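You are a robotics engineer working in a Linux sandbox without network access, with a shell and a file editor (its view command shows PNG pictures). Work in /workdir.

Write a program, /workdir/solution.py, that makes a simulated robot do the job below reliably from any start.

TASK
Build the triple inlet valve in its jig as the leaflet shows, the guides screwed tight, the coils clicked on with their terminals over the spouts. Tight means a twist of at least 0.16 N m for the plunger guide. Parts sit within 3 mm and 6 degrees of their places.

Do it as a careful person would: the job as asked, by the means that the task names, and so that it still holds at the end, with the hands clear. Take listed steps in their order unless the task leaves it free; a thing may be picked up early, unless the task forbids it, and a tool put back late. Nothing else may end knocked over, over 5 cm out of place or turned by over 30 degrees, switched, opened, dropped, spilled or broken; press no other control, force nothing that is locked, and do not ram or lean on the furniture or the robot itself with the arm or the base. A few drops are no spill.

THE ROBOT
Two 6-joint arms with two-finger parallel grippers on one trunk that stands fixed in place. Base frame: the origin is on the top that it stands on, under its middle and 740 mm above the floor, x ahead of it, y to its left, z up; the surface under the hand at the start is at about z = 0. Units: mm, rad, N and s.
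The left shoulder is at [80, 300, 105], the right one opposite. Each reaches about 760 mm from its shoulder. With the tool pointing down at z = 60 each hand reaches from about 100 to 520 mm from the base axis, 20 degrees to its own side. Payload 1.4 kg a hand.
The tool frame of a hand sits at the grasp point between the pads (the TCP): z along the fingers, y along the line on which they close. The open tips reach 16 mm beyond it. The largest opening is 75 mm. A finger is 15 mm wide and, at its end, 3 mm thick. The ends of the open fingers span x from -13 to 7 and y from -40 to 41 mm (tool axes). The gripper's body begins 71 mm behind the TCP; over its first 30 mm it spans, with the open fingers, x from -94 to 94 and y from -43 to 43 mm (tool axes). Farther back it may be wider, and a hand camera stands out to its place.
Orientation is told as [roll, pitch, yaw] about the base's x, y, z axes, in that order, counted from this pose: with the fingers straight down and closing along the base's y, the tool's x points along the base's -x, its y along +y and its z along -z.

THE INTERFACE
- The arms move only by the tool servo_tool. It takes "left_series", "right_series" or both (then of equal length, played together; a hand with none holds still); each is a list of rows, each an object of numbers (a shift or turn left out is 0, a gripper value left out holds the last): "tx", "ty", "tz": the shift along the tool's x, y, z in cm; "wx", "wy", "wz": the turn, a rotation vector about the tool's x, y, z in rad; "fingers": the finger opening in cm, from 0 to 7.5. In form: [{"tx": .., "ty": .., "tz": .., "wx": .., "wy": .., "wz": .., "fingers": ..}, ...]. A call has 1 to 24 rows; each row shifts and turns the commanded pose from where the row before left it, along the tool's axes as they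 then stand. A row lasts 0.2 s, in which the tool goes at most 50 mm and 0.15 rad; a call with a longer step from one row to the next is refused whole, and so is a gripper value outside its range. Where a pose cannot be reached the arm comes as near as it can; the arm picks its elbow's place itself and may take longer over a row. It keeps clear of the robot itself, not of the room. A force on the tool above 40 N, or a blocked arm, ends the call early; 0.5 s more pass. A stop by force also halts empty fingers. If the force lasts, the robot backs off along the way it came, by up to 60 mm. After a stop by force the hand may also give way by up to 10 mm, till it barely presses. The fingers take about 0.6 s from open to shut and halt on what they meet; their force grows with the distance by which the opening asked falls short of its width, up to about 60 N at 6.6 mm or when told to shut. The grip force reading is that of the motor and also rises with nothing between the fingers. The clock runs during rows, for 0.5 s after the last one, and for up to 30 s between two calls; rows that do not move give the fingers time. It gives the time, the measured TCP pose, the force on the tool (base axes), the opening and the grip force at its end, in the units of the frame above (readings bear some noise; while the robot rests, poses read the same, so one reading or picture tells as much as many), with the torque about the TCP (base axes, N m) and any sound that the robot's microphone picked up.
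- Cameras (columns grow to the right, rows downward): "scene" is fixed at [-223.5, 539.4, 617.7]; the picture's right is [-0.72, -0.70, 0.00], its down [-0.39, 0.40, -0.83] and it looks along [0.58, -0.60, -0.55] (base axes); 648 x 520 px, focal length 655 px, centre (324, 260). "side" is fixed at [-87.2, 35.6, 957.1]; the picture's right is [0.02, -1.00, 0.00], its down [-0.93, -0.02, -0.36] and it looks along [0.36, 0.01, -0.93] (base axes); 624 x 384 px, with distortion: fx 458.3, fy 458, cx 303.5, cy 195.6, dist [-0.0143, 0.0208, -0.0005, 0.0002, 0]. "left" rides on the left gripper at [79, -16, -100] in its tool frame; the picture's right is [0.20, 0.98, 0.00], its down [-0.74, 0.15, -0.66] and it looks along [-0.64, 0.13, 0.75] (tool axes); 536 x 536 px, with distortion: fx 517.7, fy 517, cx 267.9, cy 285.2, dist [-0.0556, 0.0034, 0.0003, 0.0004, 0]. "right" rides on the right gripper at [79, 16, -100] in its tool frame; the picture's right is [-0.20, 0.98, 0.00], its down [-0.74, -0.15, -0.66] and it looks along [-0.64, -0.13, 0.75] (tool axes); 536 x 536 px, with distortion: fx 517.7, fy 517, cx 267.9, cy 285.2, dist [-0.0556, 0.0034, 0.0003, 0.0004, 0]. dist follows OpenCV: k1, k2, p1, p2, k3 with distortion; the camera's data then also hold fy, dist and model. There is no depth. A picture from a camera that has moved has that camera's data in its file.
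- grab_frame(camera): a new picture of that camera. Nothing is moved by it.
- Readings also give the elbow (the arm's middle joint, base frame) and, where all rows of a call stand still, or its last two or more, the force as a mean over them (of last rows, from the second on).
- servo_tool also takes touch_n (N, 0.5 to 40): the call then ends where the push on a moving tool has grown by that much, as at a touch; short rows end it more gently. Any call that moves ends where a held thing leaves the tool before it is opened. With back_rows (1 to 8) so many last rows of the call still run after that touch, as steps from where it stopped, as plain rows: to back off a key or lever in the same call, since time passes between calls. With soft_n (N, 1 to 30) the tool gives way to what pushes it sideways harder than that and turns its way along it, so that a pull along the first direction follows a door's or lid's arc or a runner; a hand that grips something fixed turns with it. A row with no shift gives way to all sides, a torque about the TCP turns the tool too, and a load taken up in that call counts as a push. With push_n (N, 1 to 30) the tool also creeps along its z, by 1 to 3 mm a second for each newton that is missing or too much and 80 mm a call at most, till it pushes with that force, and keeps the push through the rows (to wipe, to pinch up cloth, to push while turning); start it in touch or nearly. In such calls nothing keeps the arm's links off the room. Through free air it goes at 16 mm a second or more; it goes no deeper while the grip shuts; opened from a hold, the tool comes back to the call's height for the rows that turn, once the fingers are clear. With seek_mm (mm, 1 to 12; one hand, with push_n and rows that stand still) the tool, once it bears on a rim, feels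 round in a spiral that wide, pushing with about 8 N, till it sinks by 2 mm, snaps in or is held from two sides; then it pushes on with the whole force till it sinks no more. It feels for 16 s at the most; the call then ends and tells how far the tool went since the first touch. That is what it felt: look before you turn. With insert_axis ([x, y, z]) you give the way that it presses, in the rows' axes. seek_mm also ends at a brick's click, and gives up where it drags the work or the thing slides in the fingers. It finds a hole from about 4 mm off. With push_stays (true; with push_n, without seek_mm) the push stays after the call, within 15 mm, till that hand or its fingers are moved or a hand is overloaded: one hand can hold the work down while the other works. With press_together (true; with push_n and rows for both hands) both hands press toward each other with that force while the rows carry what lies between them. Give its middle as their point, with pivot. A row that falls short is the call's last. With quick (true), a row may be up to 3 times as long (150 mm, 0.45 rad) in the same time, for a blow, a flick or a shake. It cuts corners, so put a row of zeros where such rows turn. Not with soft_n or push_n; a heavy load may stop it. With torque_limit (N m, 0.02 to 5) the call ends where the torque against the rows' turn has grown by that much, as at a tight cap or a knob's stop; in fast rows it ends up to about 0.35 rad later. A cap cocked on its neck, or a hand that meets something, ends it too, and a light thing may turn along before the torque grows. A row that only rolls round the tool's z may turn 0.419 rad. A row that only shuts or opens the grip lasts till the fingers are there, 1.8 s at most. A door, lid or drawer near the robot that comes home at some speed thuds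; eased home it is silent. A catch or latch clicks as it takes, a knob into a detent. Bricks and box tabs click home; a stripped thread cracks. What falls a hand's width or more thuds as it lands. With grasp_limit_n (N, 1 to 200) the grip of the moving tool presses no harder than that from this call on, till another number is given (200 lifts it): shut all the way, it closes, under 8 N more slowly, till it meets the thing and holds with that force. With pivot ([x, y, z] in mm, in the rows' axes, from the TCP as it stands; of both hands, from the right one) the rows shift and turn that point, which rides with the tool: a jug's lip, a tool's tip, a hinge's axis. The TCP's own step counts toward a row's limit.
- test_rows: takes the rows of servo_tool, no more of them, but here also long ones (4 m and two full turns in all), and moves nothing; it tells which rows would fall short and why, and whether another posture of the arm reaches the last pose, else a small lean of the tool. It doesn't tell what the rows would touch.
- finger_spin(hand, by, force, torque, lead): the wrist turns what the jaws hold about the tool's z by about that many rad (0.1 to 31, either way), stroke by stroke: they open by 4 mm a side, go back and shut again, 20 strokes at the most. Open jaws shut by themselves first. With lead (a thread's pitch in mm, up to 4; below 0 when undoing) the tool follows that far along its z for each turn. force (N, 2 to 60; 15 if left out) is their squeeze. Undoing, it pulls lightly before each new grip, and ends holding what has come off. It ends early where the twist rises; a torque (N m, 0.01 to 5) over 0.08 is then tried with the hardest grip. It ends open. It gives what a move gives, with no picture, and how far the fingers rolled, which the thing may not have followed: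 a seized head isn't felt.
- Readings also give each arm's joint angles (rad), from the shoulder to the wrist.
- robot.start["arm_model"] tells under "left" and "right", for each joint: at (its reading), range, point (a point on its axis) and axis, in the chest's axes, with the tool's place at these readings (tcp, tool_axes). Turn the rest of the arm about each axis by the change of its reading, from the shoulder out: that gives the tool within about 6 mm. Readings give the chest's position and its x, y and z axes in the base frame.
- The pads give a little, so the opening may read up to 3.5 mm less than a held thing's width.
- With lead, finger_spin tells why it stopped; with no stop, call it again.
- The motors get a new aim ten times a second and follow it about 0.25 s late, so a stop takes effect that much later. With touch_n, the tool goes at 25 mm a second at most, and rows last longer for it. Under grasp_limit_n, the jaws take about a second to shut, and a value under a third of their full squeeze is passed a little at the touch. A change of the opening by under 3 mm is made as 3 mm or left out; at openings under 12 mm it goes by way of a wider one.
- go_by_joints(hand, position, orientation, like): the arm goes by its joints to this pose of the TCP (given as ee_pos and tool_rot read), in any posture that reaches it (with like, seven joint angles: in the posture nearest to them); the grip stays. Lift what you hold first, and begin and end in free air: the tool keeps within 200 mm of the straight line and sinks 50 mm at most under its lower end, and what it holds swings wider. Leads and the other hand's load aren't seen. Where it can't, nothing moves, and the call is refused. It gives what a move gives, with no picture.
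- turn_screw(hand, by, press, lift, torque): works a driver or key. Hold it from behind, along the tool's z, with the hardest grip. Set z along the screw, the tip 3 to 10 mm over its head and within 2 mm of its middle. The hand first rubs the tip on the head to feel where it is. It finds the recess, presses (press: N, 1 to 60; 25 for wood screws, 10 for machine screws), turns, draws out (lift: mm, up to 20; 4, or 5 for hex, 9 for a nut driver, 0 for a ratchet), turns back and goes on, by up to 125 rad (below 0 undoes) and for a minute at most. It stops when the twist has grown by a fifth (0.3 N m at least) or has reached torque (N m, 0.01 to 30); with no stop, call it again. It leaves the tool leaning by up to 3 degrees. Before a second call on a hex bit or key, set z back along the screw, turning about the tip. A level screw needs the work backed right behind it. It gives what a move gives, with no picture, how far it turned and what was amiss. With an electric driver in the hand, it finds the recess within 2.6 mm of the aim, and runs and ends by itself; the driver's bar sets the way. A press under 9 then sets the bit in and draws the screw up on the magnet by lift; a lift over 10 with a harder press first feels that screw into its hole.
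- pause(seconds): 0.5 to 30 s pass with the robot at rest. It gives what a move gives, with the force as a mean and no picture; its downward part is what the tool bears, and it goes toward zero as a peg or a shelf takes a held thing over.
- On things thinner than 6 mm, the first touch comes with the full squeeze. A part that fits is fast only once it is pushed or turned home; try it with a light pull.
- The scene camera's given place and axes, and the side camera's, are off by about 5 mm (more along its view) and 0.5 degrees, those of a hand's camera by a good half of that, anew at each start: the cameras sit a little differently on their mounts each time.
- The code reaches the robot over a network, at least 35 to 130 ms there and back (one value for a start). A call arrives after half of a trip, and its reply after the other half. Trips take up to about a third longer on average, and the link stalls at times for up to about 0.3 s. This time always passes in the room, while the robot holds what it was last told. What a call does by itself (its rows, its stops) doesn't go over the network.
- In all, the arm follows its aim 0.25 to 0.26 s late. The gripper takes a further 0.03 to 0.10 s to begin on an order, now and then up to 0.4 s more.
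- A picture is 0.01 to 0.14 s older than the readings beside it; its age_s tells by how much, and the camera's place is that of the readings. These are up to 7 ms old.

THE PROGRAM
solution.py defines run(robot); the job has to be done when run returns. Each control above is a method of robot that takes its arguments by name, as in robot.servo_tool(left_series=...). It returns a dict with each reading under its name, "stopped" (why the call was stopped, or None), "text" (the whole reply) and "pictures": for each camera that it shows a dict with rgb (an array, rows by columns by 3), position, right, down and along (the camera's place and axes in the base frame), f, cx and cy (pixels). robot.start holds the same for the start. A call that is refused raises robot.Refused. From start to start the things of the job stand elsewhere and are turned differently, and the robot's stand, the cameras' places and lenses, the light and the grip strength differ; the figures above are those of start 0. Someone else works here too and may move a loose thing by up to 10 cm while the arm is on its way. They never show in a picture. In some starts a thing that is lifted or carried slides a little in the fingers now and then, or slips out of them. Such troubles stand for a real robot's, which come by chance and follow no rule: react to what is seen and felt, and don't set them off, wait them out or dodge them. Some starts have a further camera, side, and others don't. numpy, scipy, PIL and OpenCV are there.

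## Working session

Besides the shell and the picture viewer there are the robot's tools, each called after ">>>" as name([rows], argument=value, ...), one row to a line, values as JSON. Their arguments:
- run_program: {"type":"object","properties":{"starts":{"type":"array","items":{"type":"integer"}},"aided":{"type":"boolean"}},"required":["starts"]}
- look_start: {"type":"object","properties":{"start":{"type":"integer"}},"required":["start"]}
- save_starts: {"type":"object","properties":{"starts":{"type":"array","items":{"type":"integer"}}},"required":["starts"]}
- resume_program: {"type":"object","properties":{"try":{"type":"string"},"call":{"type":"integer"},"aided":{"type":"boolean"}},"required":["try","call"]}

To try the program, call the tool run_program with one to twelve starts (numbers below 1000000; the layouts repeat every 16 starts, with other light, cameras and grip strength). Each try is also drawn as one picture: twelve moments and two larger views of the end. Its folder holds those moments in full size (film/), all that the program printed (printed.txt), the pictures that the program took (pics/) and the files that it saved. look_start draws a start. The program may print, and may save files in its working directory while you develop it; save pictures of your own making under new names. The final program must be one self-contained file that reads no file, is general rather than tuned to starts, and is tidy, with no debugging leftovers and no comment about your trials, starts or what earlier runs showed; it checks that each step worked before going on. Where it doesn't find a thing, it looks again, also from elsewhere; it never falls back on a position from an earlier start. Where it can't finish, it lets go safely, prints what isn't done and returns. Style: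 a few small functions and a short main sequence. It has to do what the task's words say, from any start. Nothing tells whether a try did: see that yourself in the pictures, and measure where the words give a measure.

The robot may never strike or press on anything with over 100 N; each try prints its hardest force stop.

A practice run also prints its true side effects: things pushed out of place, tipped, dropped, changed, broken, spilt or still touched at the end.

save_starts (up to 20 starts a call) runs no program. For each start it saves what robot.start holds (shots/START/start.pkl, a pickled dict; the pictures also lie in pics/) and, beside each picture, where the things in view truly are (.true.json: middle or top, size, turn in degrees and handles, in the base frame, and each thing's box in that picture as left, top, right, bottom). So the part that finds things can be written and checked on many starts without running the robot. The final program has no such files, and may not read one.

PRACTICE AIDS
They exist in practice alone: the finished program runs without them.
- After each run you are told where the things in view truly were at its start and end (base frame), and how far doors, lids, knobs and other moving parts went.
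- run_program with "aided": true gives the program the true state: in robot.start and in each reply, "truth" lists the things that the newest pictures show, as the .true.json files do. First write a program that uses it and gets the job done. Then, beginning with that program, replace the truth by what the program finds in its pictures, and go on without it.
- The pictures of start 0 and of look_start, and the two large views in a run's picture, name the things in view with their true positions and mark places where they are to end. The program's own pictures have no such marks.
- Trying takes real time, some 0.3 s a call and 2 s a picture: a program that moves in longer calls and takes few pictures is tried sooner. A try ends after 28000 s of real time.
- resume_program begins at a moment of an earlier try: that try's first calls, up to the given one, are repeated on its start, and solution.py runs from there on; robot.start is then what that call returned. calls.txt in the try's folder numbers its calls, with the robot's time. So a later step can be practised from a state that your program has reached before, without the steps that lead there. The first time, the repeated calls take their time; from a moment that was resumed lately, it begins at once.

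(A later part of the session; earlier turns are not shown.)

View /workdir/dev/m.png

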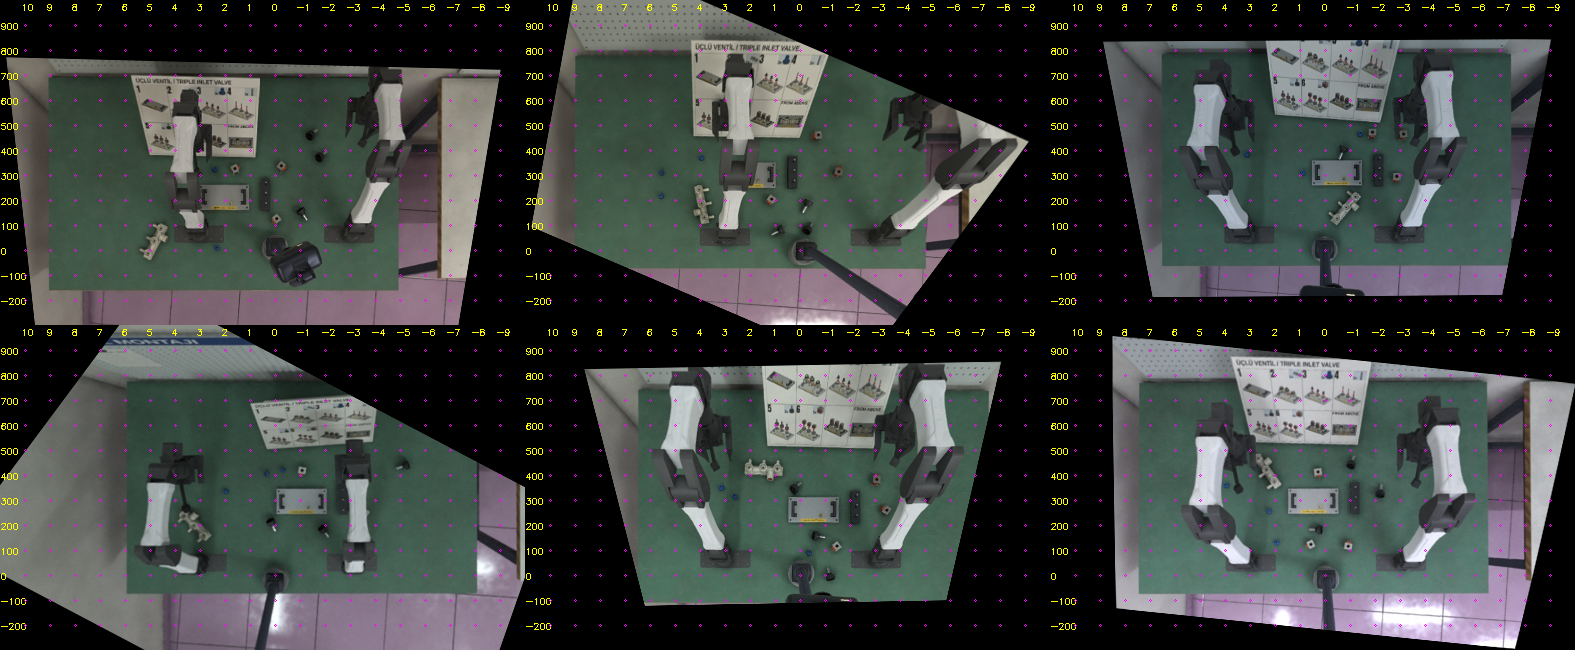

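```bash
cd /workdir; ls -la . src dev runs; wc -l src/* dev/*; cat src/a_geom.py src/b_solid.py src/c_view.py
```

```text
.:
total 40
drwxr-xr-x  8 agent agent 4096 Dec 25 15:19 .
drwxr-xr-x 22 root  root  4096 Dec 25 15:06 ..
drwxr-xr-x  2 agent agent 4096 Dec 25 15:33 dev
drwxr-xr-x  2 agent agent 4096 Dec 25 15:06 pics
drwxr-xr-x  8 agent agent 4096 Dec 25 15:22 runs
drwxr-xr-x 18 agent agent 4096 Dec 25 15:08 shots
-rw-r--r--  1 agent agent 5362 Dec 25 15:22 solution.py
drwxr-xr-x  2 agent agent 4096 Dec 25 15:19 src
drwxr-xr-x  3 agent agent 4096 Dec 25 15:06 start0

dev:
total 16576
drwxr-xr-x 2 agent agent    4096 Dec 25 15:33 .
drwxr-xr-x 8 agent agent    4096 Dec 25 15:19 ..
-rw-r--r-- 1 agent agent    3784 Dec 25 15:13 base.py
-rw-r--r-- 1 agent agent  105464 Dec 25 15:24 cal.pkl
-rw-r--r-- 1 agent agent    1075 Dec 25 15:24 cal1.py
-rw-r--r-- 1 agent agent    1624 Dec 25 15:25 cal2.py
-rw-r--r-- 1 agent agent     980 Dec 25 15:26 fing.py
-rw-r--r-- 1 agent agent    2090 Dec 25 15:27 fing2.py
-rw-r--r-- 1 agent agent    1391 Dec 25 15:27 fing3.py
-rw-r--r-- 1 agent agent     445 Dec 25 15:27 fingp.pkl
-rw-r--r-- 1 agent agent    1265 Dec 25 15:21 fit2.py
-rw-r--r-- 1 agent agent    1449 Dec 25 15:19 fitjig.py
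-rw-r--r-- 1 agent agent     662 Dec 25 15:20 jigp.pkl
-rw-r--r-- 1 agent agent    2807 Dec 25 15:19 lib.py
-rw-r--r-- 1 agent agent     363 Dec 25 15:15 lm.py
-rw-r--r-- 1 agent agent  997410 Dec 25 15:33 m.png
-rw-r--r-- 1 agent agent 1006571 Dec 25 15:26 m1.png
-rw-r--r-- 1 agent agent 1971482 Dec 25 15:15 m2.png
-rw-r--r-- 1 agent agent     851 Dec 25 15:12 mont.py
-rw-r--r-- 1 agent agent    1391 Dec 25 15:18 rect.py
-rw-r--r-- 1 agent agent     760 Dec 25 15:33 room.py
-rw-r--r-- 1 agent agent 3521129 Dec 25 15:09 scene0.png
-rw-r--r-- 1 agent agent 3715944 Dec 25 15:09 scene1.png
-rw-r--r-- 1 agent agent    4976 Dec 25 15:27 shapes.py
-rw-r--r-- 1 agent agent    1014 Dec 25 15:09 sheet.py
-rw-r--r-- 1 agent agent 2875689 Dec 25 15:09 side0.png
-rw-r--r-- 1 agent agent 2666246 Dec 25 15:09 side1.png
-rw-r--r-- 1 agent agent     952 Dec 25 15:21 steps.py
-rw-r--r-- 1 agent agent     891 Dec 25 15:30 stiff.py
-rw-r--r-- 1 agent agent     666 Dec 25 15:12 ws.py
-rw-r--r-- 1 agent agent     475 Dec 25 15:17 zoom.py

runs:
total 32
drwxr-xr-x 8 agent agent 4096 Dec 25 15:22 .
drwxr-xr-x 8 agent agent 4096 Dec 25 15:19 ..
drwxr-xr-x 3 agent agent 4096 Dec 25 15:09 002_start1
drwxr-xr-x 4 agent agent 4096 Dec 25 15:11 003_start0
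drwxr-xr-x 4 agent agent 4096 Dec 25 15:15 004_start0
drwxr-xr-x 4 agent agent 4096 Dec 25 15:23 005_start4
drwxr-xr-x 4 agent agent 4096 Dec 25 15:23 005_start5
drwxr-xr-x 4 agent agent 4096 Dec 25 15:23 005_start9

src:
total 28
drwxr-xr-x 2 agent agent 4096 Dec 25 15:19 .
drwxr-xr-x 8 agent agent 4096 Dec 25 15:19 ..
-rw-r--r-- 1 agent agent 1342 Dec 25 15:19 a_geom.py
-rw-r--r-- 1 agent agent 4513 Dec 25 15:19 b_solid.py
-rw-r--r-- 1 agent agent 5704 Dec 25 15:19 c_view.py
      59 src/a_geom.py
     102 src/b_solid.py
     106 src/c_view.py
      78 dev/base.py
     287 dev/cal.pkl
      18 dev/cal1.py
      25 dev/cal2.py
      16 dev/fing.py
      29 dev/fing2.py
      21 dev/fing3.py
      11 dev/fingp.pkl
      20 dev/fit2.py
      21 dev/fitjig.py
       2 dev/jigp.pkl
      48 dev/lib.py
       7 dev/lm.py
    4365 dev/m.png
    4327 dev/m1.png
   10648 dev/m2.png
      15 dev/mont.py
      18 dev/rect.py
      13 dev/room.py
   15579 dev/scene0.png
   15719 dev/scene1.png
      66 dev/shapes.py
      19 dev/sheet.py
   11944 dev/side0.png
   12682 dev/side1.png
      16 dev/steps.py
      13 dev/stiff.py
      15 dev/ws.py
      11 dev/zoom.py
   76300 total
import itertools

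import cv2
import numpy as np
from scipy.spatial import ConvexHull
from scipy.spatial.transform import Rotation

# ---------------------------------------------------------------- poses (4 x 4, mm)

X, Y, Z = np.eye(3)
DEG = np.pi / 180
DOWN = np.diag([-1.0, 1.0, -1.0, 1.0])


def pose(axes=np.eye(3), at=(0, 0, 0)):
    T = np.eye(4)
    T[:3, :3], T[:3, 3] = axes, at
    return T


def shift(x=0.0, y=0.0, z=0.0):
    return pose(at=(x, y, z))


def turn(vector):
    return pose(cv2.Rodrigues(np.array(vector, float))[0])


def inv(T):
    return pose(T[:3, :3].T, -T[:3, :3].T @ T[:3, 3])


def apply(T, points):
    return np.asarray(points, float) @ T[:3, :3].T + T[:3, 3]


def step(six):
    """The pose of a shift and a rotation vector."""
    return shift(*six[:3]) @ turn(six[3:])


def as_step(T):
    return np.r_[T[:3, 3], Rotation.from_matrix(T[:3, :3]).as_rotvec()]


def unit(v):
    return v / (np.linalg.norm(v, axis=-1, keepdims=True) + 1e-12)


def spread(*sigmas):
    """Covariance of a pose from three sigmas in mm and three in degrees."""
    return np.diag(np.square(np.r_[sigmas[:3], np.radians(sigmas[3:])]))


def adjoint(T):
    """Carries a small step from the frame T into its parent frame."""
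    R = T[:3, :3]
    return np.block([[R, np.cross(T[:3, 3], R.T).T], [np.zeros((3, 3)), R]])


# ---------------------------------------------------------------- solids

def along_line(a, b, gap):
    n = max(1, int(np.linalg.norm(b - a) / gap + 0.51))
    return a + np.outer((np.arange(n) + 0.5) / n, b - a), np.tile(unit(b - a), (n, 1))


class Block:
    """The convex hull of some corners."""

    def __init__(self, corners):
        self.corners = np.array(corners, float)
        hull = ConvexHull(self.corners)
        self.planes = hull.equations
        self.lines = [sorted(set(hull.simplices[i]) & set(hull.simplices[j]))
                      for i, near in enumerate(hull.neighbors) for j in near
                      if i < j and self.planes[i, :3] @ self.planes[j, :3] < 0.99]

    def edges(self, eye, gap):
        return [along_line(*self.corners[ends], gap) for ends in sorted(self.lines)]

    def hides(self, points, rays):
        depth = points @ self.planes[:, :3].T + self.planes[:, 3] + 0.1
        rate = rays @ self.planes[:, :3].T + 1e-9
        cut = -depth / rate
        enter = np.where(rate < 0, cut, 0).max(1).clip(0)
        return enter < np.where(rate > 0, cut, 1e3).min(1)


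class Lathe:
    """A turned solid from its (radius, height) outline; `rings` lists the corners that show."""

    def __init__(self, outline, rings=None):
        self.outline = np.array(outline, float)
        self.rings = [i for i in (range(len(outline)) if rings is None else rings) if outline[i][0] > 0]
        radius, (low, high) = self.outline[:, 0].max(), np.sort(self.outline[:, 1])[[0, -1]]
        self.corners = np.array([(radius * np.cos(a), radius * np.sin(a), z)
                                 for a in np.arange(8) * np.pi / 4 for z in (low, high)])
        self.origin = np.array([-radius - 1, low - 1])
        cut = np.zeros((int((high - low + 2) * 10), int((radius + 1) * 20)), np.uint8)
        for side in (1, -1):
            cv2.fillPoly(cut, [np.int32((self.outline * (side, 1) - self.origin) * 10 + 0.5)], 1)
        self.cut = cv2.erode(cut, np.ones((5, 5), np.uint8))

    def edges(self, eye, gap):
        found = []
        for r, z in self.outline[self.rings]:
            a = np.linspace(0, 2 * np.pi, max(8, int(6.283 * r / gap)), endpoint=False)
            found.append((np.c_[r * np.cos(a), r * np.sin(a), 0 * a + z], np.c_[-np.sin(a), np.cos(a), 0 * a]))
        for (r, z), (r2, z2) in zip(self.outline, self.outline[1:]):
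            cosine = (r + (r - r2) / (z2 - z) * (z - eye[2])) / np.hypot(*eye[:2]) if z2 > z + 1 else 2
            for a in np.arctan2(eye[1], eye[0]) + np.arccos(cosine) * np.array([1, -1]) if abs(cosine) < 1 else ():
                out = np.array([np.cos(a), np.sin(a), 0])
                found.append(along_line(r * out + z * Z, r2 * out + z2 * Z, gap))
        return found

    def hides(self, points, rays):
        middle = self.corners.mean(0)
        size = np.linalg.norm(self.corners[0] - middle)
        ahead = np.sum((middle - points) * rays, 1)
        near = (np.linalg.norm(points + ahead[:, None] * rays - middle, axis=1) < size) & (ahead > -size)
        hidden = np.zeros(len(points), bool)
        if near.any():
            t = np.linspace((ahead[near] - size).clip(0.2), ahead[near] + size, 40, axis=1)
            P = points[near, None] + t[..., None] * rays[near, None]
            cell = np.float32((np.dstack([np.hypot(P[..., 0], P[..., 1]), P[..., 2]]) - self.origin) * 10)
            hidden[near] = cv2.remap(self.cut, cell, None, cv2.INTER_NEAREST).any(1)
        return hidden


def box(xs, ys, zs):
    return Block(list(itertools.product(xs, ys, zs)))


def rod(radius, low, high, rings=None):
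    return Lathe([(0, low), (radius, low), (radius, high), (0, high)], rings)


def model(*solids):
    """A model is a list of (solid, pose)."""
    return [(solid, np.eye(4)) for solid in solids]


def placed(T, parts):
    return [(solid, T @ at) for solid, at in parts]


def visible_edges(parts, eye, gap, screens=()):
    """Points on the edges of a model that are seen from `eye`, and the edges' directions there."""
    points, ways = [], []
    for solid, at in parts:
        for P, way in solid.edges(apply(inv(at), eye), gap):
            points.append(apply(at, P))
            ways.append(way @ at[:3, :3].T)
    points, ways = np.vstack(points), np.vstack(ways)
    shown = np.arange(len(points))
    for solid, at in [*parts, *screens]:
        P = points[shown]
        shown = shown[~solid.hides(apply(inv(at), P), unit(eye - P) @ at[:3, :3])]
    return points, ways, shown


# ---------------------------------------------------------------- pictures and model fitting

class View:
    """A picture without its distortion, and its camera's pose."""

    def __init__(self, picture):
        self.K = np.array([[picture["f"], 0, picture["cx"]],
                           [0, picture.get("fy", picture["f"]), picture["cy"]], [0, 0, 1.0]])
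        self.rgb = cv2.undistort(np.float32(picture["rgb"]), self.K, np.array(picture.get("dist", np.zeros(5))))
        axes = np.c_[picture["right"], picture["down"], picture["along"]]
        self.pose = pose(Rotation.from_matrix(axes).as_matrix(), picture["position"])
        smooth = cv2.GaussianBlur(self.rgb, (0, 0), 0.7)
        level = cv2.GaussianBlur(self.rgb.mean(2), (0, 0), 2.5)[..., None] + 40
        self.slopes = [cv2.Sobel(smooth, cv2.CV_32F, *d, scale=1 / 8) / level for d in ((1, 0), (0, 1))]
        self.screened = np.zeros(self.rgb.shape[:2], np.uint8)

    def project(self, points):
        """Pixels of points in the camera's frame."""
        return (points / points[..., 2:].clip(1))[..., :2] * np.diag(self.K)[:2] + self.K[:2, 2]

    def shows(self, pixels, margin=4):
        size = np.array(self.rgb.shape[1::-1])
        column, row = np.int32(pixels.clip(0, size - 1)).T
        return ((pixels > margin) & (pixels < size - margin)).all(-1) & (self.screened[row, column] == 0).T

    def contrast(self, pixels, normals):
        """How much of an edge lies at the pixels, across the normals."""
        gx, gy = (cv2.remap(g, np.float32(pixels), None, cv2.INTER_LINEAR) for g in self.slopes)
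        nx, ny = normals[:, 0, None, None], normals[:, 1, None, None]
        return np.sqrt(np.sum((gx * nx + gy * ny) ** 2 - (gy * nx - gx * ny) ** 2, 2).clip(0))

    def edge_peaks(self, pixels, normals, reach):
        """Offsets and strengths (0 to 1) of the edges met along each normal."""
        offsets = np.arange(-reach - 1, reach + 2.0)
        g = self.contrast(pixels[:, None] + offsets[:, None] * normals[:, None], normals)
        before, here, after = g[:, :-2], g[:, 1:-1], g[:, 2:]
        peak = (here > before) & (here >= after)
        fine = np.where(peak, (before - after) / (2 * (before + after - 2 * here) - 1e-9), 0)
        return offsets[1:-1] + fine, peak * here ** 2 / (here ** 2 + 0.04 ** 2)

    def outline(self, parts, T, screens=(), gap=5.0):
        """Edge points of a model at T (camera frame): points, pixels, normals, d(offset)/d(step)."""
        eye = inv(T)[:3, 3]
        points, ways, shown = visible_edges(parts, eye, gap * np.linalg.norm(eye) / self.K[0, 0],
                                            placed(inv(T), screens))
        shown = shown[self.shows(self.project(apply(T, points[shown])))]
        return (points[shown], *self.linearise(points[shown], ways[shown], T))

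    def linearise(self, points, ways, T):
        P = apply(T, points)
        pixels = self.project(P)
        way = unit(self.project(P + 0.01 * ways @ T[:3, :3].T) - pixels)
        normals = way[:, ::-1] * (1, -1)
        pull = np.c_[normals, -np.sum(normals * P[:, :2], 1) / P[:, 2]] * self.K[0, 0] / P[:, 2:] @ T[:3, :3]
        return pixels, normals, np.c_[pull, np.cross(points, pull)]


def match(offsets, strengths, expected, width):
    """For each edge point the offset that it is drawn to, and how strongly."""
    w = strengths * np.exp(-0.5 * ((offsets - expected[:, None]) / width) ** 2)
    total = w.sum(1)
    return np.sum(w * offsets, 1) / (total + 1e-9), total / (total + 0.3)


def refine(view, parts, start, prior, cov, screens=(), widths=(4, 2, 1, 1)):
    """Fits a model's pose (camera frame) to the edges. Returns pose, covariance and score."""
    T, known = start, np.linalg.inv(cov)
    info, score = known, 0.0
    for width in widths:
        _, pixels, normals, J = view.outline(parts, T, screens)
        if len(pixels) < 12:
            return T, cov, 0.0
        offsets, strengths = view.edge_peaks(pixels, normals, int(3 * width + 2))
        off, delta = as_step(inv(prior) @ T), np.zeros(6)
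        for _ in range(8):
            target, weight = match(offsets, strengths, J @ delta, width)
            A = J.T * weight / (2.0 * width) ** 2
            info = A @ J + known
            delta = np.linalg.solve(info, A @ target - known @ off)
        T = T @ step(delta)
        score = np.mean((strengths * np.exp(-0.5 * (offsets - (J @ delta)[:, None]) ** 2)).max(1))
    return T, np.linalg.inv(info), score


def slide(view, parts, T, reach, screens=()):
    """Slides a model's outline over the picture by up to `reach` pixels. Returns score and pose."""
    _, pixels, normals, _ = view.outline(parts, T, screens, gap=8.0)
    if len(pixels) < 12:
        return 0.0, T
    if not hasattr(view, "maps"):
        gx, gy = view.slopes
        view.maps = []
        for a in np.arange(12) * np.pi / 12:
            g = np.sum((gx * np.cos(a) + gy * np.sin(a)) ** 2 - 3 * (gy * np.cos(a) - gx * np.sin(a)) ** 2, 2).clip(0)
            g = cv2.dilate(np.float32(g / (g + 0.04 ** 2) * (view.screened == 0)), np.ones((3, 3)))
            view.maps.append(np.pad(cv2.GaussianBlur(g, (0, 0), 1.3), 300))
    bins = np.round(np.arctan2(normals[:, 1], normals[:, 0]) * 12 / np.pi).astype(int) % 12
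    reach = int(min(reach, 280))
    votes = sum(view.maps[b][v - reach:v + reach + 1:2, u - reach:u + reach + 1:2]
                for b, (u, v) in zip(bins, np.int32(pixels + 300.5))) / len(pixels)
    dv, du = 2 * np.array(np.unravel_index(votes.argmax(), votes.shape)) - reach
    centre = pixels.mean(0)
    rays = unit(np.c_[[centre, centre + (du, dv)], [1, 1]] @ np.linalg.inv(view.K).T)
    return votes.max(), turn(np.cross(*rays)) @ T
```

```bash
cd /workdir; cat dev/lib.py dev/shapes.py dev/base.py dev/mont.py; cat dev/cal2.py
```

```text
import pickle,glob,sys,json,time
for _f in sorted(glob.glob('/workdir/src/[a-c]_*.py')): exec(compile(open(_f).read(),_f,'exec'))
sys.path.insert(0,'/workdir/dev')
from mont import mont
np.set_printoptions(suppress=True,precision=2,linewidth=170)
def draw(view,parts,T,screens=(),zoom=2,crop=True,size=530,label=''):
    P,px,n,J=view.outline(parts,T,screens,gap=3)
    im=np.uint8(255*(view.rgb[:,:,::-1]/255).clip(0,1)**.7)
    if crop and len(px):
        lo,hi=px.min(0)-15,px.max(0)+15; c=(lo+hi)/2; w=max(hi-lo)
    else: c=np.array(im.shape[1::-1])/2; w=max(im.shape)
    s=size/w; M=np.array([[-s,0,size/2+s*c[0]],[0,-s,size/2+s*c[1]]])
    im=cv2.warpAffine(im,M,(size,size),flags=cv2.INTER_CUBIC)
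    for p in px@M[:,:2].T+M[:,2]: cv2.circle(im,tuple(np.int32(p*16)),14,(255,0,255),-1,cv2.LINE_AA,4)
    cv2.putText(im,label,(4,16),0,.55,(0,255,255),1)
    return im
def tool(r,h): return pose(Rotation.from_euler('xyz',r[h+'_tool_rot']).as_matrix(),r[h+'_ee_pos'])@DOWN
def bundle(build,params,items,free,rounds=(3,2,1.5,1,1,1,1),sig=2.0):
    """items: dict(view,T,prior,cov,screens)"""
    p0=dict(params)
    for width in rounds:
        parts=build(params); alts=[build({**params,k:params[k]+1e-4}) for k in free]
        n=len(free); H=np.eye(n)/sig**2; g=np.array([(p0[k]-params[k]) for k in free])/sig**2; keep=[]; sc=[]
        for it in items:
            v,T=it['view'],it['T']; eye=inv(T)[:3,3]; gap=4*np.linalg.norm(eye)/v.K[0,0]
            P,W,sh=visible_edges(parts,eye,gap,placed(inv(T),it.get('screens',())))
            sh=sh[v.shows(v.project(apply(T,P[sh])))]
            px,nr,J=v.linearise(P[sh],W[sh],T)
            S=[]
            for a in alts:
                Q=np.vstack([apply(at,E[0]) for s,at in a for E in s.edges(apply(inv(at),eye),gap)])
                d=np.sum((Q[sh]-P[sh])*J[:,:3],1)/1e-4 if Q.shape==P.shape else np.zeros(len(sh))
                S.append(np.where(abs(d)<50,d,0))
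            S=np.array(S).T
            o,s=v.edge_peaks(px,nr,int(3*width+2)); t,w=match(o,s,np.zeros(len(px)),width)
            it['score']=np.mean((s*np.exp(-.5*o**2)).max(1)); sc.append(it['score'])
            w=w/(2*width)**2; known=np.linalg.inv(it['cov']); off=as_step(inv(it['prior'])@T)
            A=(J.T*w)@J+known; B=(J.T*w)@S; a=(J.T*w)@t-known@off; Ai=np.linalg.inv(A)
            H+=(S.T*w)@S-B.T@Ai@B; g+=(S.T*w)@t-B.T@Ai@a; keep.append((Ai,B,a))
        d=np.linalg.solve(H,g)
        for k,x in zip(free,d): params[k]+=x
        for it,(Ai,B,a) in zip(items,keep): it['T']=it['T']@step(Ai@(a-B@d))
    sd=np.sqrt(np.diag(np.linalg.inv(H)))
    print('score',np.mean(sc).round(3),' '.join(f'{k}={params[k]:.2f}({s:.2f})' for k,s in zip(free,sd)))
    return params
def finger_mask(view):
    g=view.rgb; m=(g.max(2)<115)&(g[...,1]-g[...,0]<14)
    return m
from lib import *
JIG=dict(w=50.,l=100.,h=8.,sx=41.,sy=91.,sr=4.,c0=76.,c1=87.,cw=30.,ch=10.,b0=65.,bx=18.,k=3.,kz=3.,px=-24.,py=-26.,pr=4.5,ph=14.,l0=-48.,l1=-36.,ly=50.,
  rx=15.,ry=-165.,rw=17.,rl=60.,rh=20.)
def jig(p):
    globals().update({'_'+k:v for k,v in p.items()}); top=_h+_ch
    m=model(box((-_w,_w),(-_l,_l),(0,_h)),box((_l0,_l1),(-_ly,_ly),(_h-1,_h+.05)))
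    for s in (1,-1):
        m+=model(Block([(x,s*y,z) for x in(-_cw,_cw) for y,z in((_c0,_h),(_c1,_h),(_c1,top),(_c0+_k,top),(_c0,top-_kz))]))
        for t in (1,-1):
            m+=model(Block([(t*x,s*y,z) for y in(_b0,_c0) for x,z in((_bx,_h),(_cw,_h),(_cw,top),(_bx+_k,top),(_bx,top-_kz))]))
            m+=placed(shift(t*_sx,s*_sy,_h),model(rod(_sr,-1,.2)))
    return m+placed(shift(_px,_py,_h),model(rod(_pr,0,_ph)))
POLY={'right':[[(0,536),(0,385),(85,290),(130,222),(143,222),(158,255),(175,485),(265,480),(290,536)],[(536,536),(468,536),(412,220),(412,172),(430,172),(470,220),(536,268)]],
'left':[[(0,536),(0,295),(75,238),(126,180),(142,182),(138,230),(80,536)],[(536,536),(265,536),(292,488),(372,488),(390,260),(403,230),(420,232),(465,297),(536,385)]]}
def openview(e):
    v=View(e['pic'])
    for p in POLY[e['h']]: cv2.fillPoly(v.screened,[np.int32(p)],1)
    v.screened=cv2.dilate(v.screened,np.ones((11,11))); return v
def G(p): globals().update({'_'+k:v for k,v in p.items()})
SIDE=turn(Y*90*DEG)
BODY=dict(w=16.,l=75.,h=10.,pitch=54.,ro=15.,ri=12.,top=34.,floor=26.,dot=3.,rn=14.5,zt=25.,sz=13.,sr=5.,s0=28.,s1=36.,sb=6.,se=4.5,iy=27.,iz=17.,ir=12.,i0=10.,i1=39.,it=13.,im=24.,red=9.,mr=10.,mz=12.)
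def body(p):
    G(p); m=model(box((-_w,_w),(-_l,_l),(0,_h)))
    for y in (-_pitch,0,_pitch):
        m+=placed(shift(0,y,0),model(Lathe([(0,_h),(_rn,_h),(_rn,_zt),(_ro,_zt),(_ro,_top-1.5),(_ro-1.5,_top),(_ri,_top),(_ri,_floor),(0,_floor)],[6]),rod(_dot,_floor-1,_floor+.1,[2])))
        m+=placed(shift(0,y,_sz)@inv(SIDE),model(Lathe([(0,14),(_sr,14),(_sr,_s0),(_sb,_s0),(_se,_s1),(0,_s1)],[3,4])))
    m+=placed(shift(0,_iy,_iz)@SIDE,model(Lathe([(0,_i0),(_ir,_i0),(_ir,_im),(_it,_im),(_it,_i1),(0,_i1)],[1,4]),rod(_red,_i1-1,_i1+.1,[2])))
    return m+placed(shift(0,0,_mz)@turn(X*90*DEG),model(Lathe([(0,-54),(_mr,-54),(_mr,54),(0,54)],[])))
DIA=dict(r=11.,h=3.,f=9.,fh=4.5,b=6.,top=19.,ri=3.3,zi=16.5,rf=5.,z0=.5)
def dia(p):
    G(p); return model(Lathe([(0,_z0),(_r,_z0),(_r,_h),(_f,_h),(_f,_fh),(_b,_fh),(_b,_top),(_rf,_top),(_ri,_zi),(_ri,8),(0,8)],[1,2,4,6,8]))
COIL=dict(a=13.,b=13.,t=1.2,h=24.,hole=6.,r=12.,sw=10.,so=14.2,k=20.,kw=7.5,k0=7.,k1=17.,ty=3.5,t1=27.,tz0=9.,tz1=15.)
def coil(p):
    G(p)
    m=model(box((-_a,_a),(-_b,_b),(0,_t)),box((-_a,_a),(-_b,_b),(_h-_t,_h)),rod(_hole,_h-1,_h+.05,[2]),rod(_r,_t,_h-_t,[1]),box((-_k,-10),(-_kw,_kw),(_k0,_k1)))
    for s in (1,-1): m+=model(box((-_sw,_sw),(s*_b,s*_so),(0,_h-_t)),box((-_t1,-_k),(s*_ty-.4,s*_ty+.4),(_tz0,_tz1)))
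    return m
GUIDE=dict(r=18.3,k=11.,r2=17.8,h=16.,n=10.,nh=25.,t=5.5,top=51.,ri=15.5,zi=10.,gz=47.,hole=7.)
def guide(p):
    G(p); return model(Lathe([(0,25),(_hole,25),(_hole,_zi),(_ri,_zi),(_ri,0),(_r,0),(_r,_k),(_r2,_k),(_r2,_h),(_n,_h),(_n,_nh),(_t,_nh),(_t,_gz),(_t,_top-.8),(_t-.8,_top),(0,_top)],[2,4,5,8,10,11,14]))
RACK=dict(w=17.,l=62.,h=18.,r=3.,top=35.,hole=3.7)
def rack(p):
    G(p); m=model(box((-_l,_l),(-_w,_w),(0,_h)))
    for x in (-40,0,40): m+=placed(shift(x),model(Lathe([(0,5),(_r,5),(_r,_top-.8),(_r-.8,_top),(0,_top)],[2]),rod(_hole,_h-1,_h+.05,[2])))
    return m
def acquire(L,i,parts,W,cov,reach=70,yaws=(-4,0,4),zs=(-6,0,6),pre=np.eye(4)):
    v=openview(L[i]); T0=inv(v.pose)@W
    best=max((slide(v,parts,T0@inv(pre)@shift(0,0,z)@turn(Z*a*DEG)@pre,reach) for a in yaws for z in zs),key=lambda x:x[0])
    T,c,s=refine(v,parts,best[1],T0,cov,widths=(4,3,2,2))
    return dict(view=v,T=T,prior=T0,cov=cov,i=i)
JIG.update(w=49.55,l=99.4,h=8,sx=41,sy=91,sr=4.05,c0=75.8,c1=87.8,cw=28.8,ch=12,b0=66.8,bx=16.8,k=2.5,kz=2.6,px=-24,py=-27.5,pr=4.95,ph=11.6,l0=-48,l1=-36,ly=50)
RACK.update(w=17.8,l=62.3,h=16,r=3,hole=4)
BODY.update(w=15.9,h=10.3,pitch=55,ro=14.4,ri=11.8,floor=27,dot=3.45,rn=14.8,sz=7.5,sr=5.45,s0=30.8,s1=38.4,sb=6.15,se=4.9,iy=27.5,iz=15,ir=12.3,i0=9.2,i1=36.4,it=12.6,red=9,mr=9,mz=13.3)
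FING=dict(f0=7.,b0=-3.,t0=2.5,zk=-12.,f1=7.5,tk=6.8,b1=-24.5,z2=-48.,f2=8.,f3=3.,g=3.,t2=24.,b2=-52.,g0=0.01,g1=0.02,g2=1.)
class Sil(Block):
    def __init__(s,c):
        s.corners=np.array(c,float); s.planes=ConvexHull(s.corners).equations
    def edges(s,eye,gap): return [along_line(s.corners[a],s.corners[b],gap) for a,b in s.use]
def fingers(p,w):
    G(p); m=[]
    A=[(_f0,_g0,16),(_f0,_t0,16),(_b0,_g0,16),(_b0,_t0,16)]; B=[(_f1,_g1,_zk),(_f1,_tk,_zk),(_b1,_g1,_zk),(_b1,3,_zk)]; C=[(_f2,_g,_z2),(_f3,_t2,_z2),(_b2,_g2,_z2),(_b2,10,_z2)]
    for s in (1,-1):
        a=Sil(np.array(A+B)*[1,s,1]); a.use=[(0,1),(0,2),(1,5),(2,6)]
        b=Sil(np.array(B+C)*[1,s,1]); b.use=[(1,5),(2,6)]
        m+=placed(shift(0,s*w/2),model(a,b))
    return m
import time, pickle
import numpy as np, cv2
from scipy.spatial.transform import Rotation as Rot
DOWN=np.diag([-1.,1.,-1.])
def pose(R,p):
    T=np.eye(4); T[:3,:3]=R; T[:3,3]=p; return T
def inv(T): return pose(T[:3,:3].T,-T[:3,:3].T@T[:3,3])
def rv(v): return Rot.from_rotvec(v).as_matrix()
def lg(R): return Rot.from_matrix(R).as_rotvec()
def read(r,h): return pose(Rot.from_euler('xyz',r[h+'_tool_rot']).as_matrix()@DOWN,r[h+'_ee_pos'])
def rpy(r,p,y): return Rot.from_euler('xyz',np.radians([r,p,y])).as_matrix()@DOWN
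def rows(A,B,mm=35,rad=.12):
    w=lg(A[:3,:3].T@B[:3,:3]); d=B[:3,3]-A[:3,3]
    n=int(max(1,np.ceil(np.linalg.norm(d)/mm),np.ceil(np.linalg.norm(w)/rad)))
    out=[];R=A[:3,:3]
    for i in range(n):
        t=R.T@d/n/10
        out.append(dict(tx=t[0],ty=t[1],tz=t[2],wx=w[0]/n,wy=w[1]/n,wz=w[2]/n)); R=R@rv(w/n)
    return [{k:float(v) for k,v in r.items()} for r in out]
class Chain:
    def __init__(s,start,h):
        m=start['arm_model'][h]; k=[0,1,3,4,5,6]
        C=pose(np.array(start['chest axes']).T,start['chest position'])
        s.at=np.array(m['at'])[k]; s.lim=np.array(m['range'])[k]
        s.pt=np.array(m['point'])[k]@C[:3,:3].T+C[:3,3]
        ax=np.array(m['axis'])[k]@C[:3,:3].T; s.ax=ax/np.linalg.norm(ax,axis=1)[:,None]
        s.home=C@pose(Rot.from_matrix(np.array(m['tool_axes']).T).as_matrix(),m['tcp'])
    def fk(s,q,full=False):
        T=np.eye(4);P=[];A=[]
        for p,a,d in zip(s.pt,s.ax,q-s.at):
            P.append(T[:3,:3]@p+T[:3,3]);A.append(T[:3,:3]@a)
            R=cv2.Rodrigues(a*d)[0];T=T@pose(R,p-R@p)
        T=T@s.home
        return (T,np.array(P),np.array(A)) if full else T
    def ik(s,G,q,margin=.03,n=40):
        q=np.array(q,float)
        for _ in range(n):
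            T,P,A=s.fk(q,True)
            e=np.r_[(G[:3,3]-T[:3,3])/200,cv2.Rodrigues(G[:3,:3]@T[:3,:3].T)[0].ravel()]
            if np.linalg.norm(e)<1e-3: return q
            J=np.vstack([np.cross(A,T[:3,3]-P).T/200,A.T])
            d=np.linalg.solve(J.T@J+1e-3*np.eye(6),J.T@e)
            q=np.clip(q+d*min(1,.5/np.abs(d).max()),s.lim[:,0]+margin,s.lim[:,1]-margin)
        return None
class Arm:
    def __init__(s,robot,h,log):
        s.robot=robot;s.h=h;s.log=log;s.chain=Chain(robot.start,h);s.r=robot.start;s.cmd=read(s.r,h)
    @property
    def q(s): return np.array(s.r[s.h+'_joint angles'])[[0,1,3,4,5,6]]
    @property
    def T(s): return read(s.r,s.h)
    def note(s,r):
        s.r=r
        if r['stopped'] or 'out of reach' in r['text']:
            print('   !!',r['stopped'],[l for l in r['text'].split('\n') if 'reach' in l]); s.cmd=s.T
        return r
    def joints(s,T):
        q=s.chain.ik(T,s.q)
        if q is None: print('no ik',T[:3,3]); return False
        s.cmd=T
        s.note(s.robot.go_by_joints(hand=s.h,position=T[:3,3].tolist(),orientation=Rot.from_matrix(T[:3,:3]@DOWN).as_euler('xyz').tolist(),like=np.insert(q,2,0).tolist()))
        return True
    def line(s,T,mm=35,hold=0,fingers=None,**k):
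        rs=rows(s.cmd,T,mm)+[{'tx':0.}]*hold; s.cmd=T
        if fingers is not None: rs=[dict(r,fingers=fingers/10) for r in rs]
        for i in range(0,len(rs),24):
            r=s.note(s.robot.servo_tool(**{s.h+'_series':rs[i:i+24]},**k))
            if r['stopped']: break
        return r
    def err(s):
        M=s.T;T=s.cmd
        return (M[:3,3]-T[:3,3]).round(1),np.degrees(lg(M[:3,:3]@T[:3,:3].T)).round(1)
    def snap(s,name,cam=None):
        cam=cam or s.h
        g=s.robot.grab_frame(camera=cam)
        s.log.append(dict(name=name,h=s.h,cmd=s.cmd,r={k:v for k,v in s.r.items() if k!='pictures'},pic=dict(g['pictures'][cam]),truth=g.get('truth'),taken=g.get('taken')))
        print(len(s.log)-1,name,*s.err(),s.r['clock'],s.r[s.h+'_force'])
        return g['pictures'][cam]
import sys, cv2, numpy as np
def mont(files,out,cols=3,scale=1.0,rot=False):
    ims=[]
    for f in files:
        im=cv2.imread(f) if isinstance(f,str) else f.copy()
        if rot: im=im[::-1,::-1].copy()
        im=cv2.resize(im,None,fx=scale,fy=scale,interpolation=cv2.INTER_AREA if scale<1 else cv2.INTER_CUBIC)
        if isinstance(f,str): cv2.putText(im,f.split('/')[-1][:-4],(4,14),0,.45,(0,255,255),1)
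        ims.append(im)
    h=max(i.shape[0] for i in ims);w=max(i.shape[1] for i in ims)
    ims=[cv2.copyMakeBorder(i,0,h-i.shape[0],0,w-i.shape[1],0) for i in ims]
    while len(ims)%cols: ims.append(np.zeros_like(ims[0]))
    cv2.imwrite(out,np.vstack([np.hstack(ims[i:i+cols]) for i in range(0,len(ims),cols)]))
if __name__=='__main__':
    mont(sys.argv[4:],'/workdir/dev/m.png',int(sys.argv[1]),float(sys.argv[2]),sys.argv[3]=='r')
from shapes import *
import base
from scipy.optimize import least_squares
D=pickle.load(open('dev/cal.pkl','rb'))
for (st,h),v in D.items():
    s=pickle.load(open(f'shots/{st}/start.pkl','rb')); ch=base.Chain(s,h); v=[x for x in v if x['s']>.68]
    def grav(q):
        T,P,A=ch.fk(q,True); 
        masses=[(1.3,(P[1]+P[2])/2,2),(1.0,(P[2]+P[3])/2,3),(.45,P[4],4),(.4,P[5],5),(.7,apply(T,[-44,0,-90]),6)]
        return np.array([sum(m*9.81e-3*np.cross(c-P[j],-Z)@A[j] for m,c,n in masses if j<n) for j in range(6)])
    for x in v: x['g']=grav(x['q']); x['F']=ch.fk(x['q']); x['lag']=ch.ik(x['cmd'],x['q'],margin=0)-x['q']
    def res(p,mode,raw=False):
        r=[]
        for x in v:
            q=x['q']+p[:6]*DEG+(p[6:12]*x['g']*DEG if 'g' in mode else 0)+(p[24:30]*np.tanh(x['lag']/.002)*DEG if 'l' in mode else 0)
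            Tt=(step(p[18:24]*[1,1,1,DEG,DEG,DEG]) if 'b' in mode else np.eye(4))@ch.fk(q)@inv(x['F'])@x['tool']@step(p[12:18]*[1,1,1,DEG,DEG,DEG])
            Tm=x['W']@inv(x['T'])@inv(x['cam'])@x['tool']
            r.append(np.r_[Tm[:3,3]-Tt[:3,3],as_step(Tm@inv(Tt))[3:]/DEG])
        r=np.array(r)
        if raw: return r
        return np.r_[(r/[.5,.5,.5,.12,.12,.12]).ravel(),p/np.r_[[3]*6,[1]*6,[3]*3,[2]*3,[5]*3,[2]*3,[.5]*6]]
    print(st,h,len(v),'raw',np.sqrt((res(np.zeros(30),'',True)**2).mean(0)))
    for mode in ('','g','gb','gbl'):
        p=least_squares(res,np.zeros(30),args=(mode,),loss='soft_l1').x
        print('  ',mode,'rms',res(p,mode,True).std(0),*(() if mode not in('gbl',) else ('\n      off',p[:6],'g',p[6:12],'\n      tool',p[12:18],'base',p[18:24],'lag',p[24:])))
```

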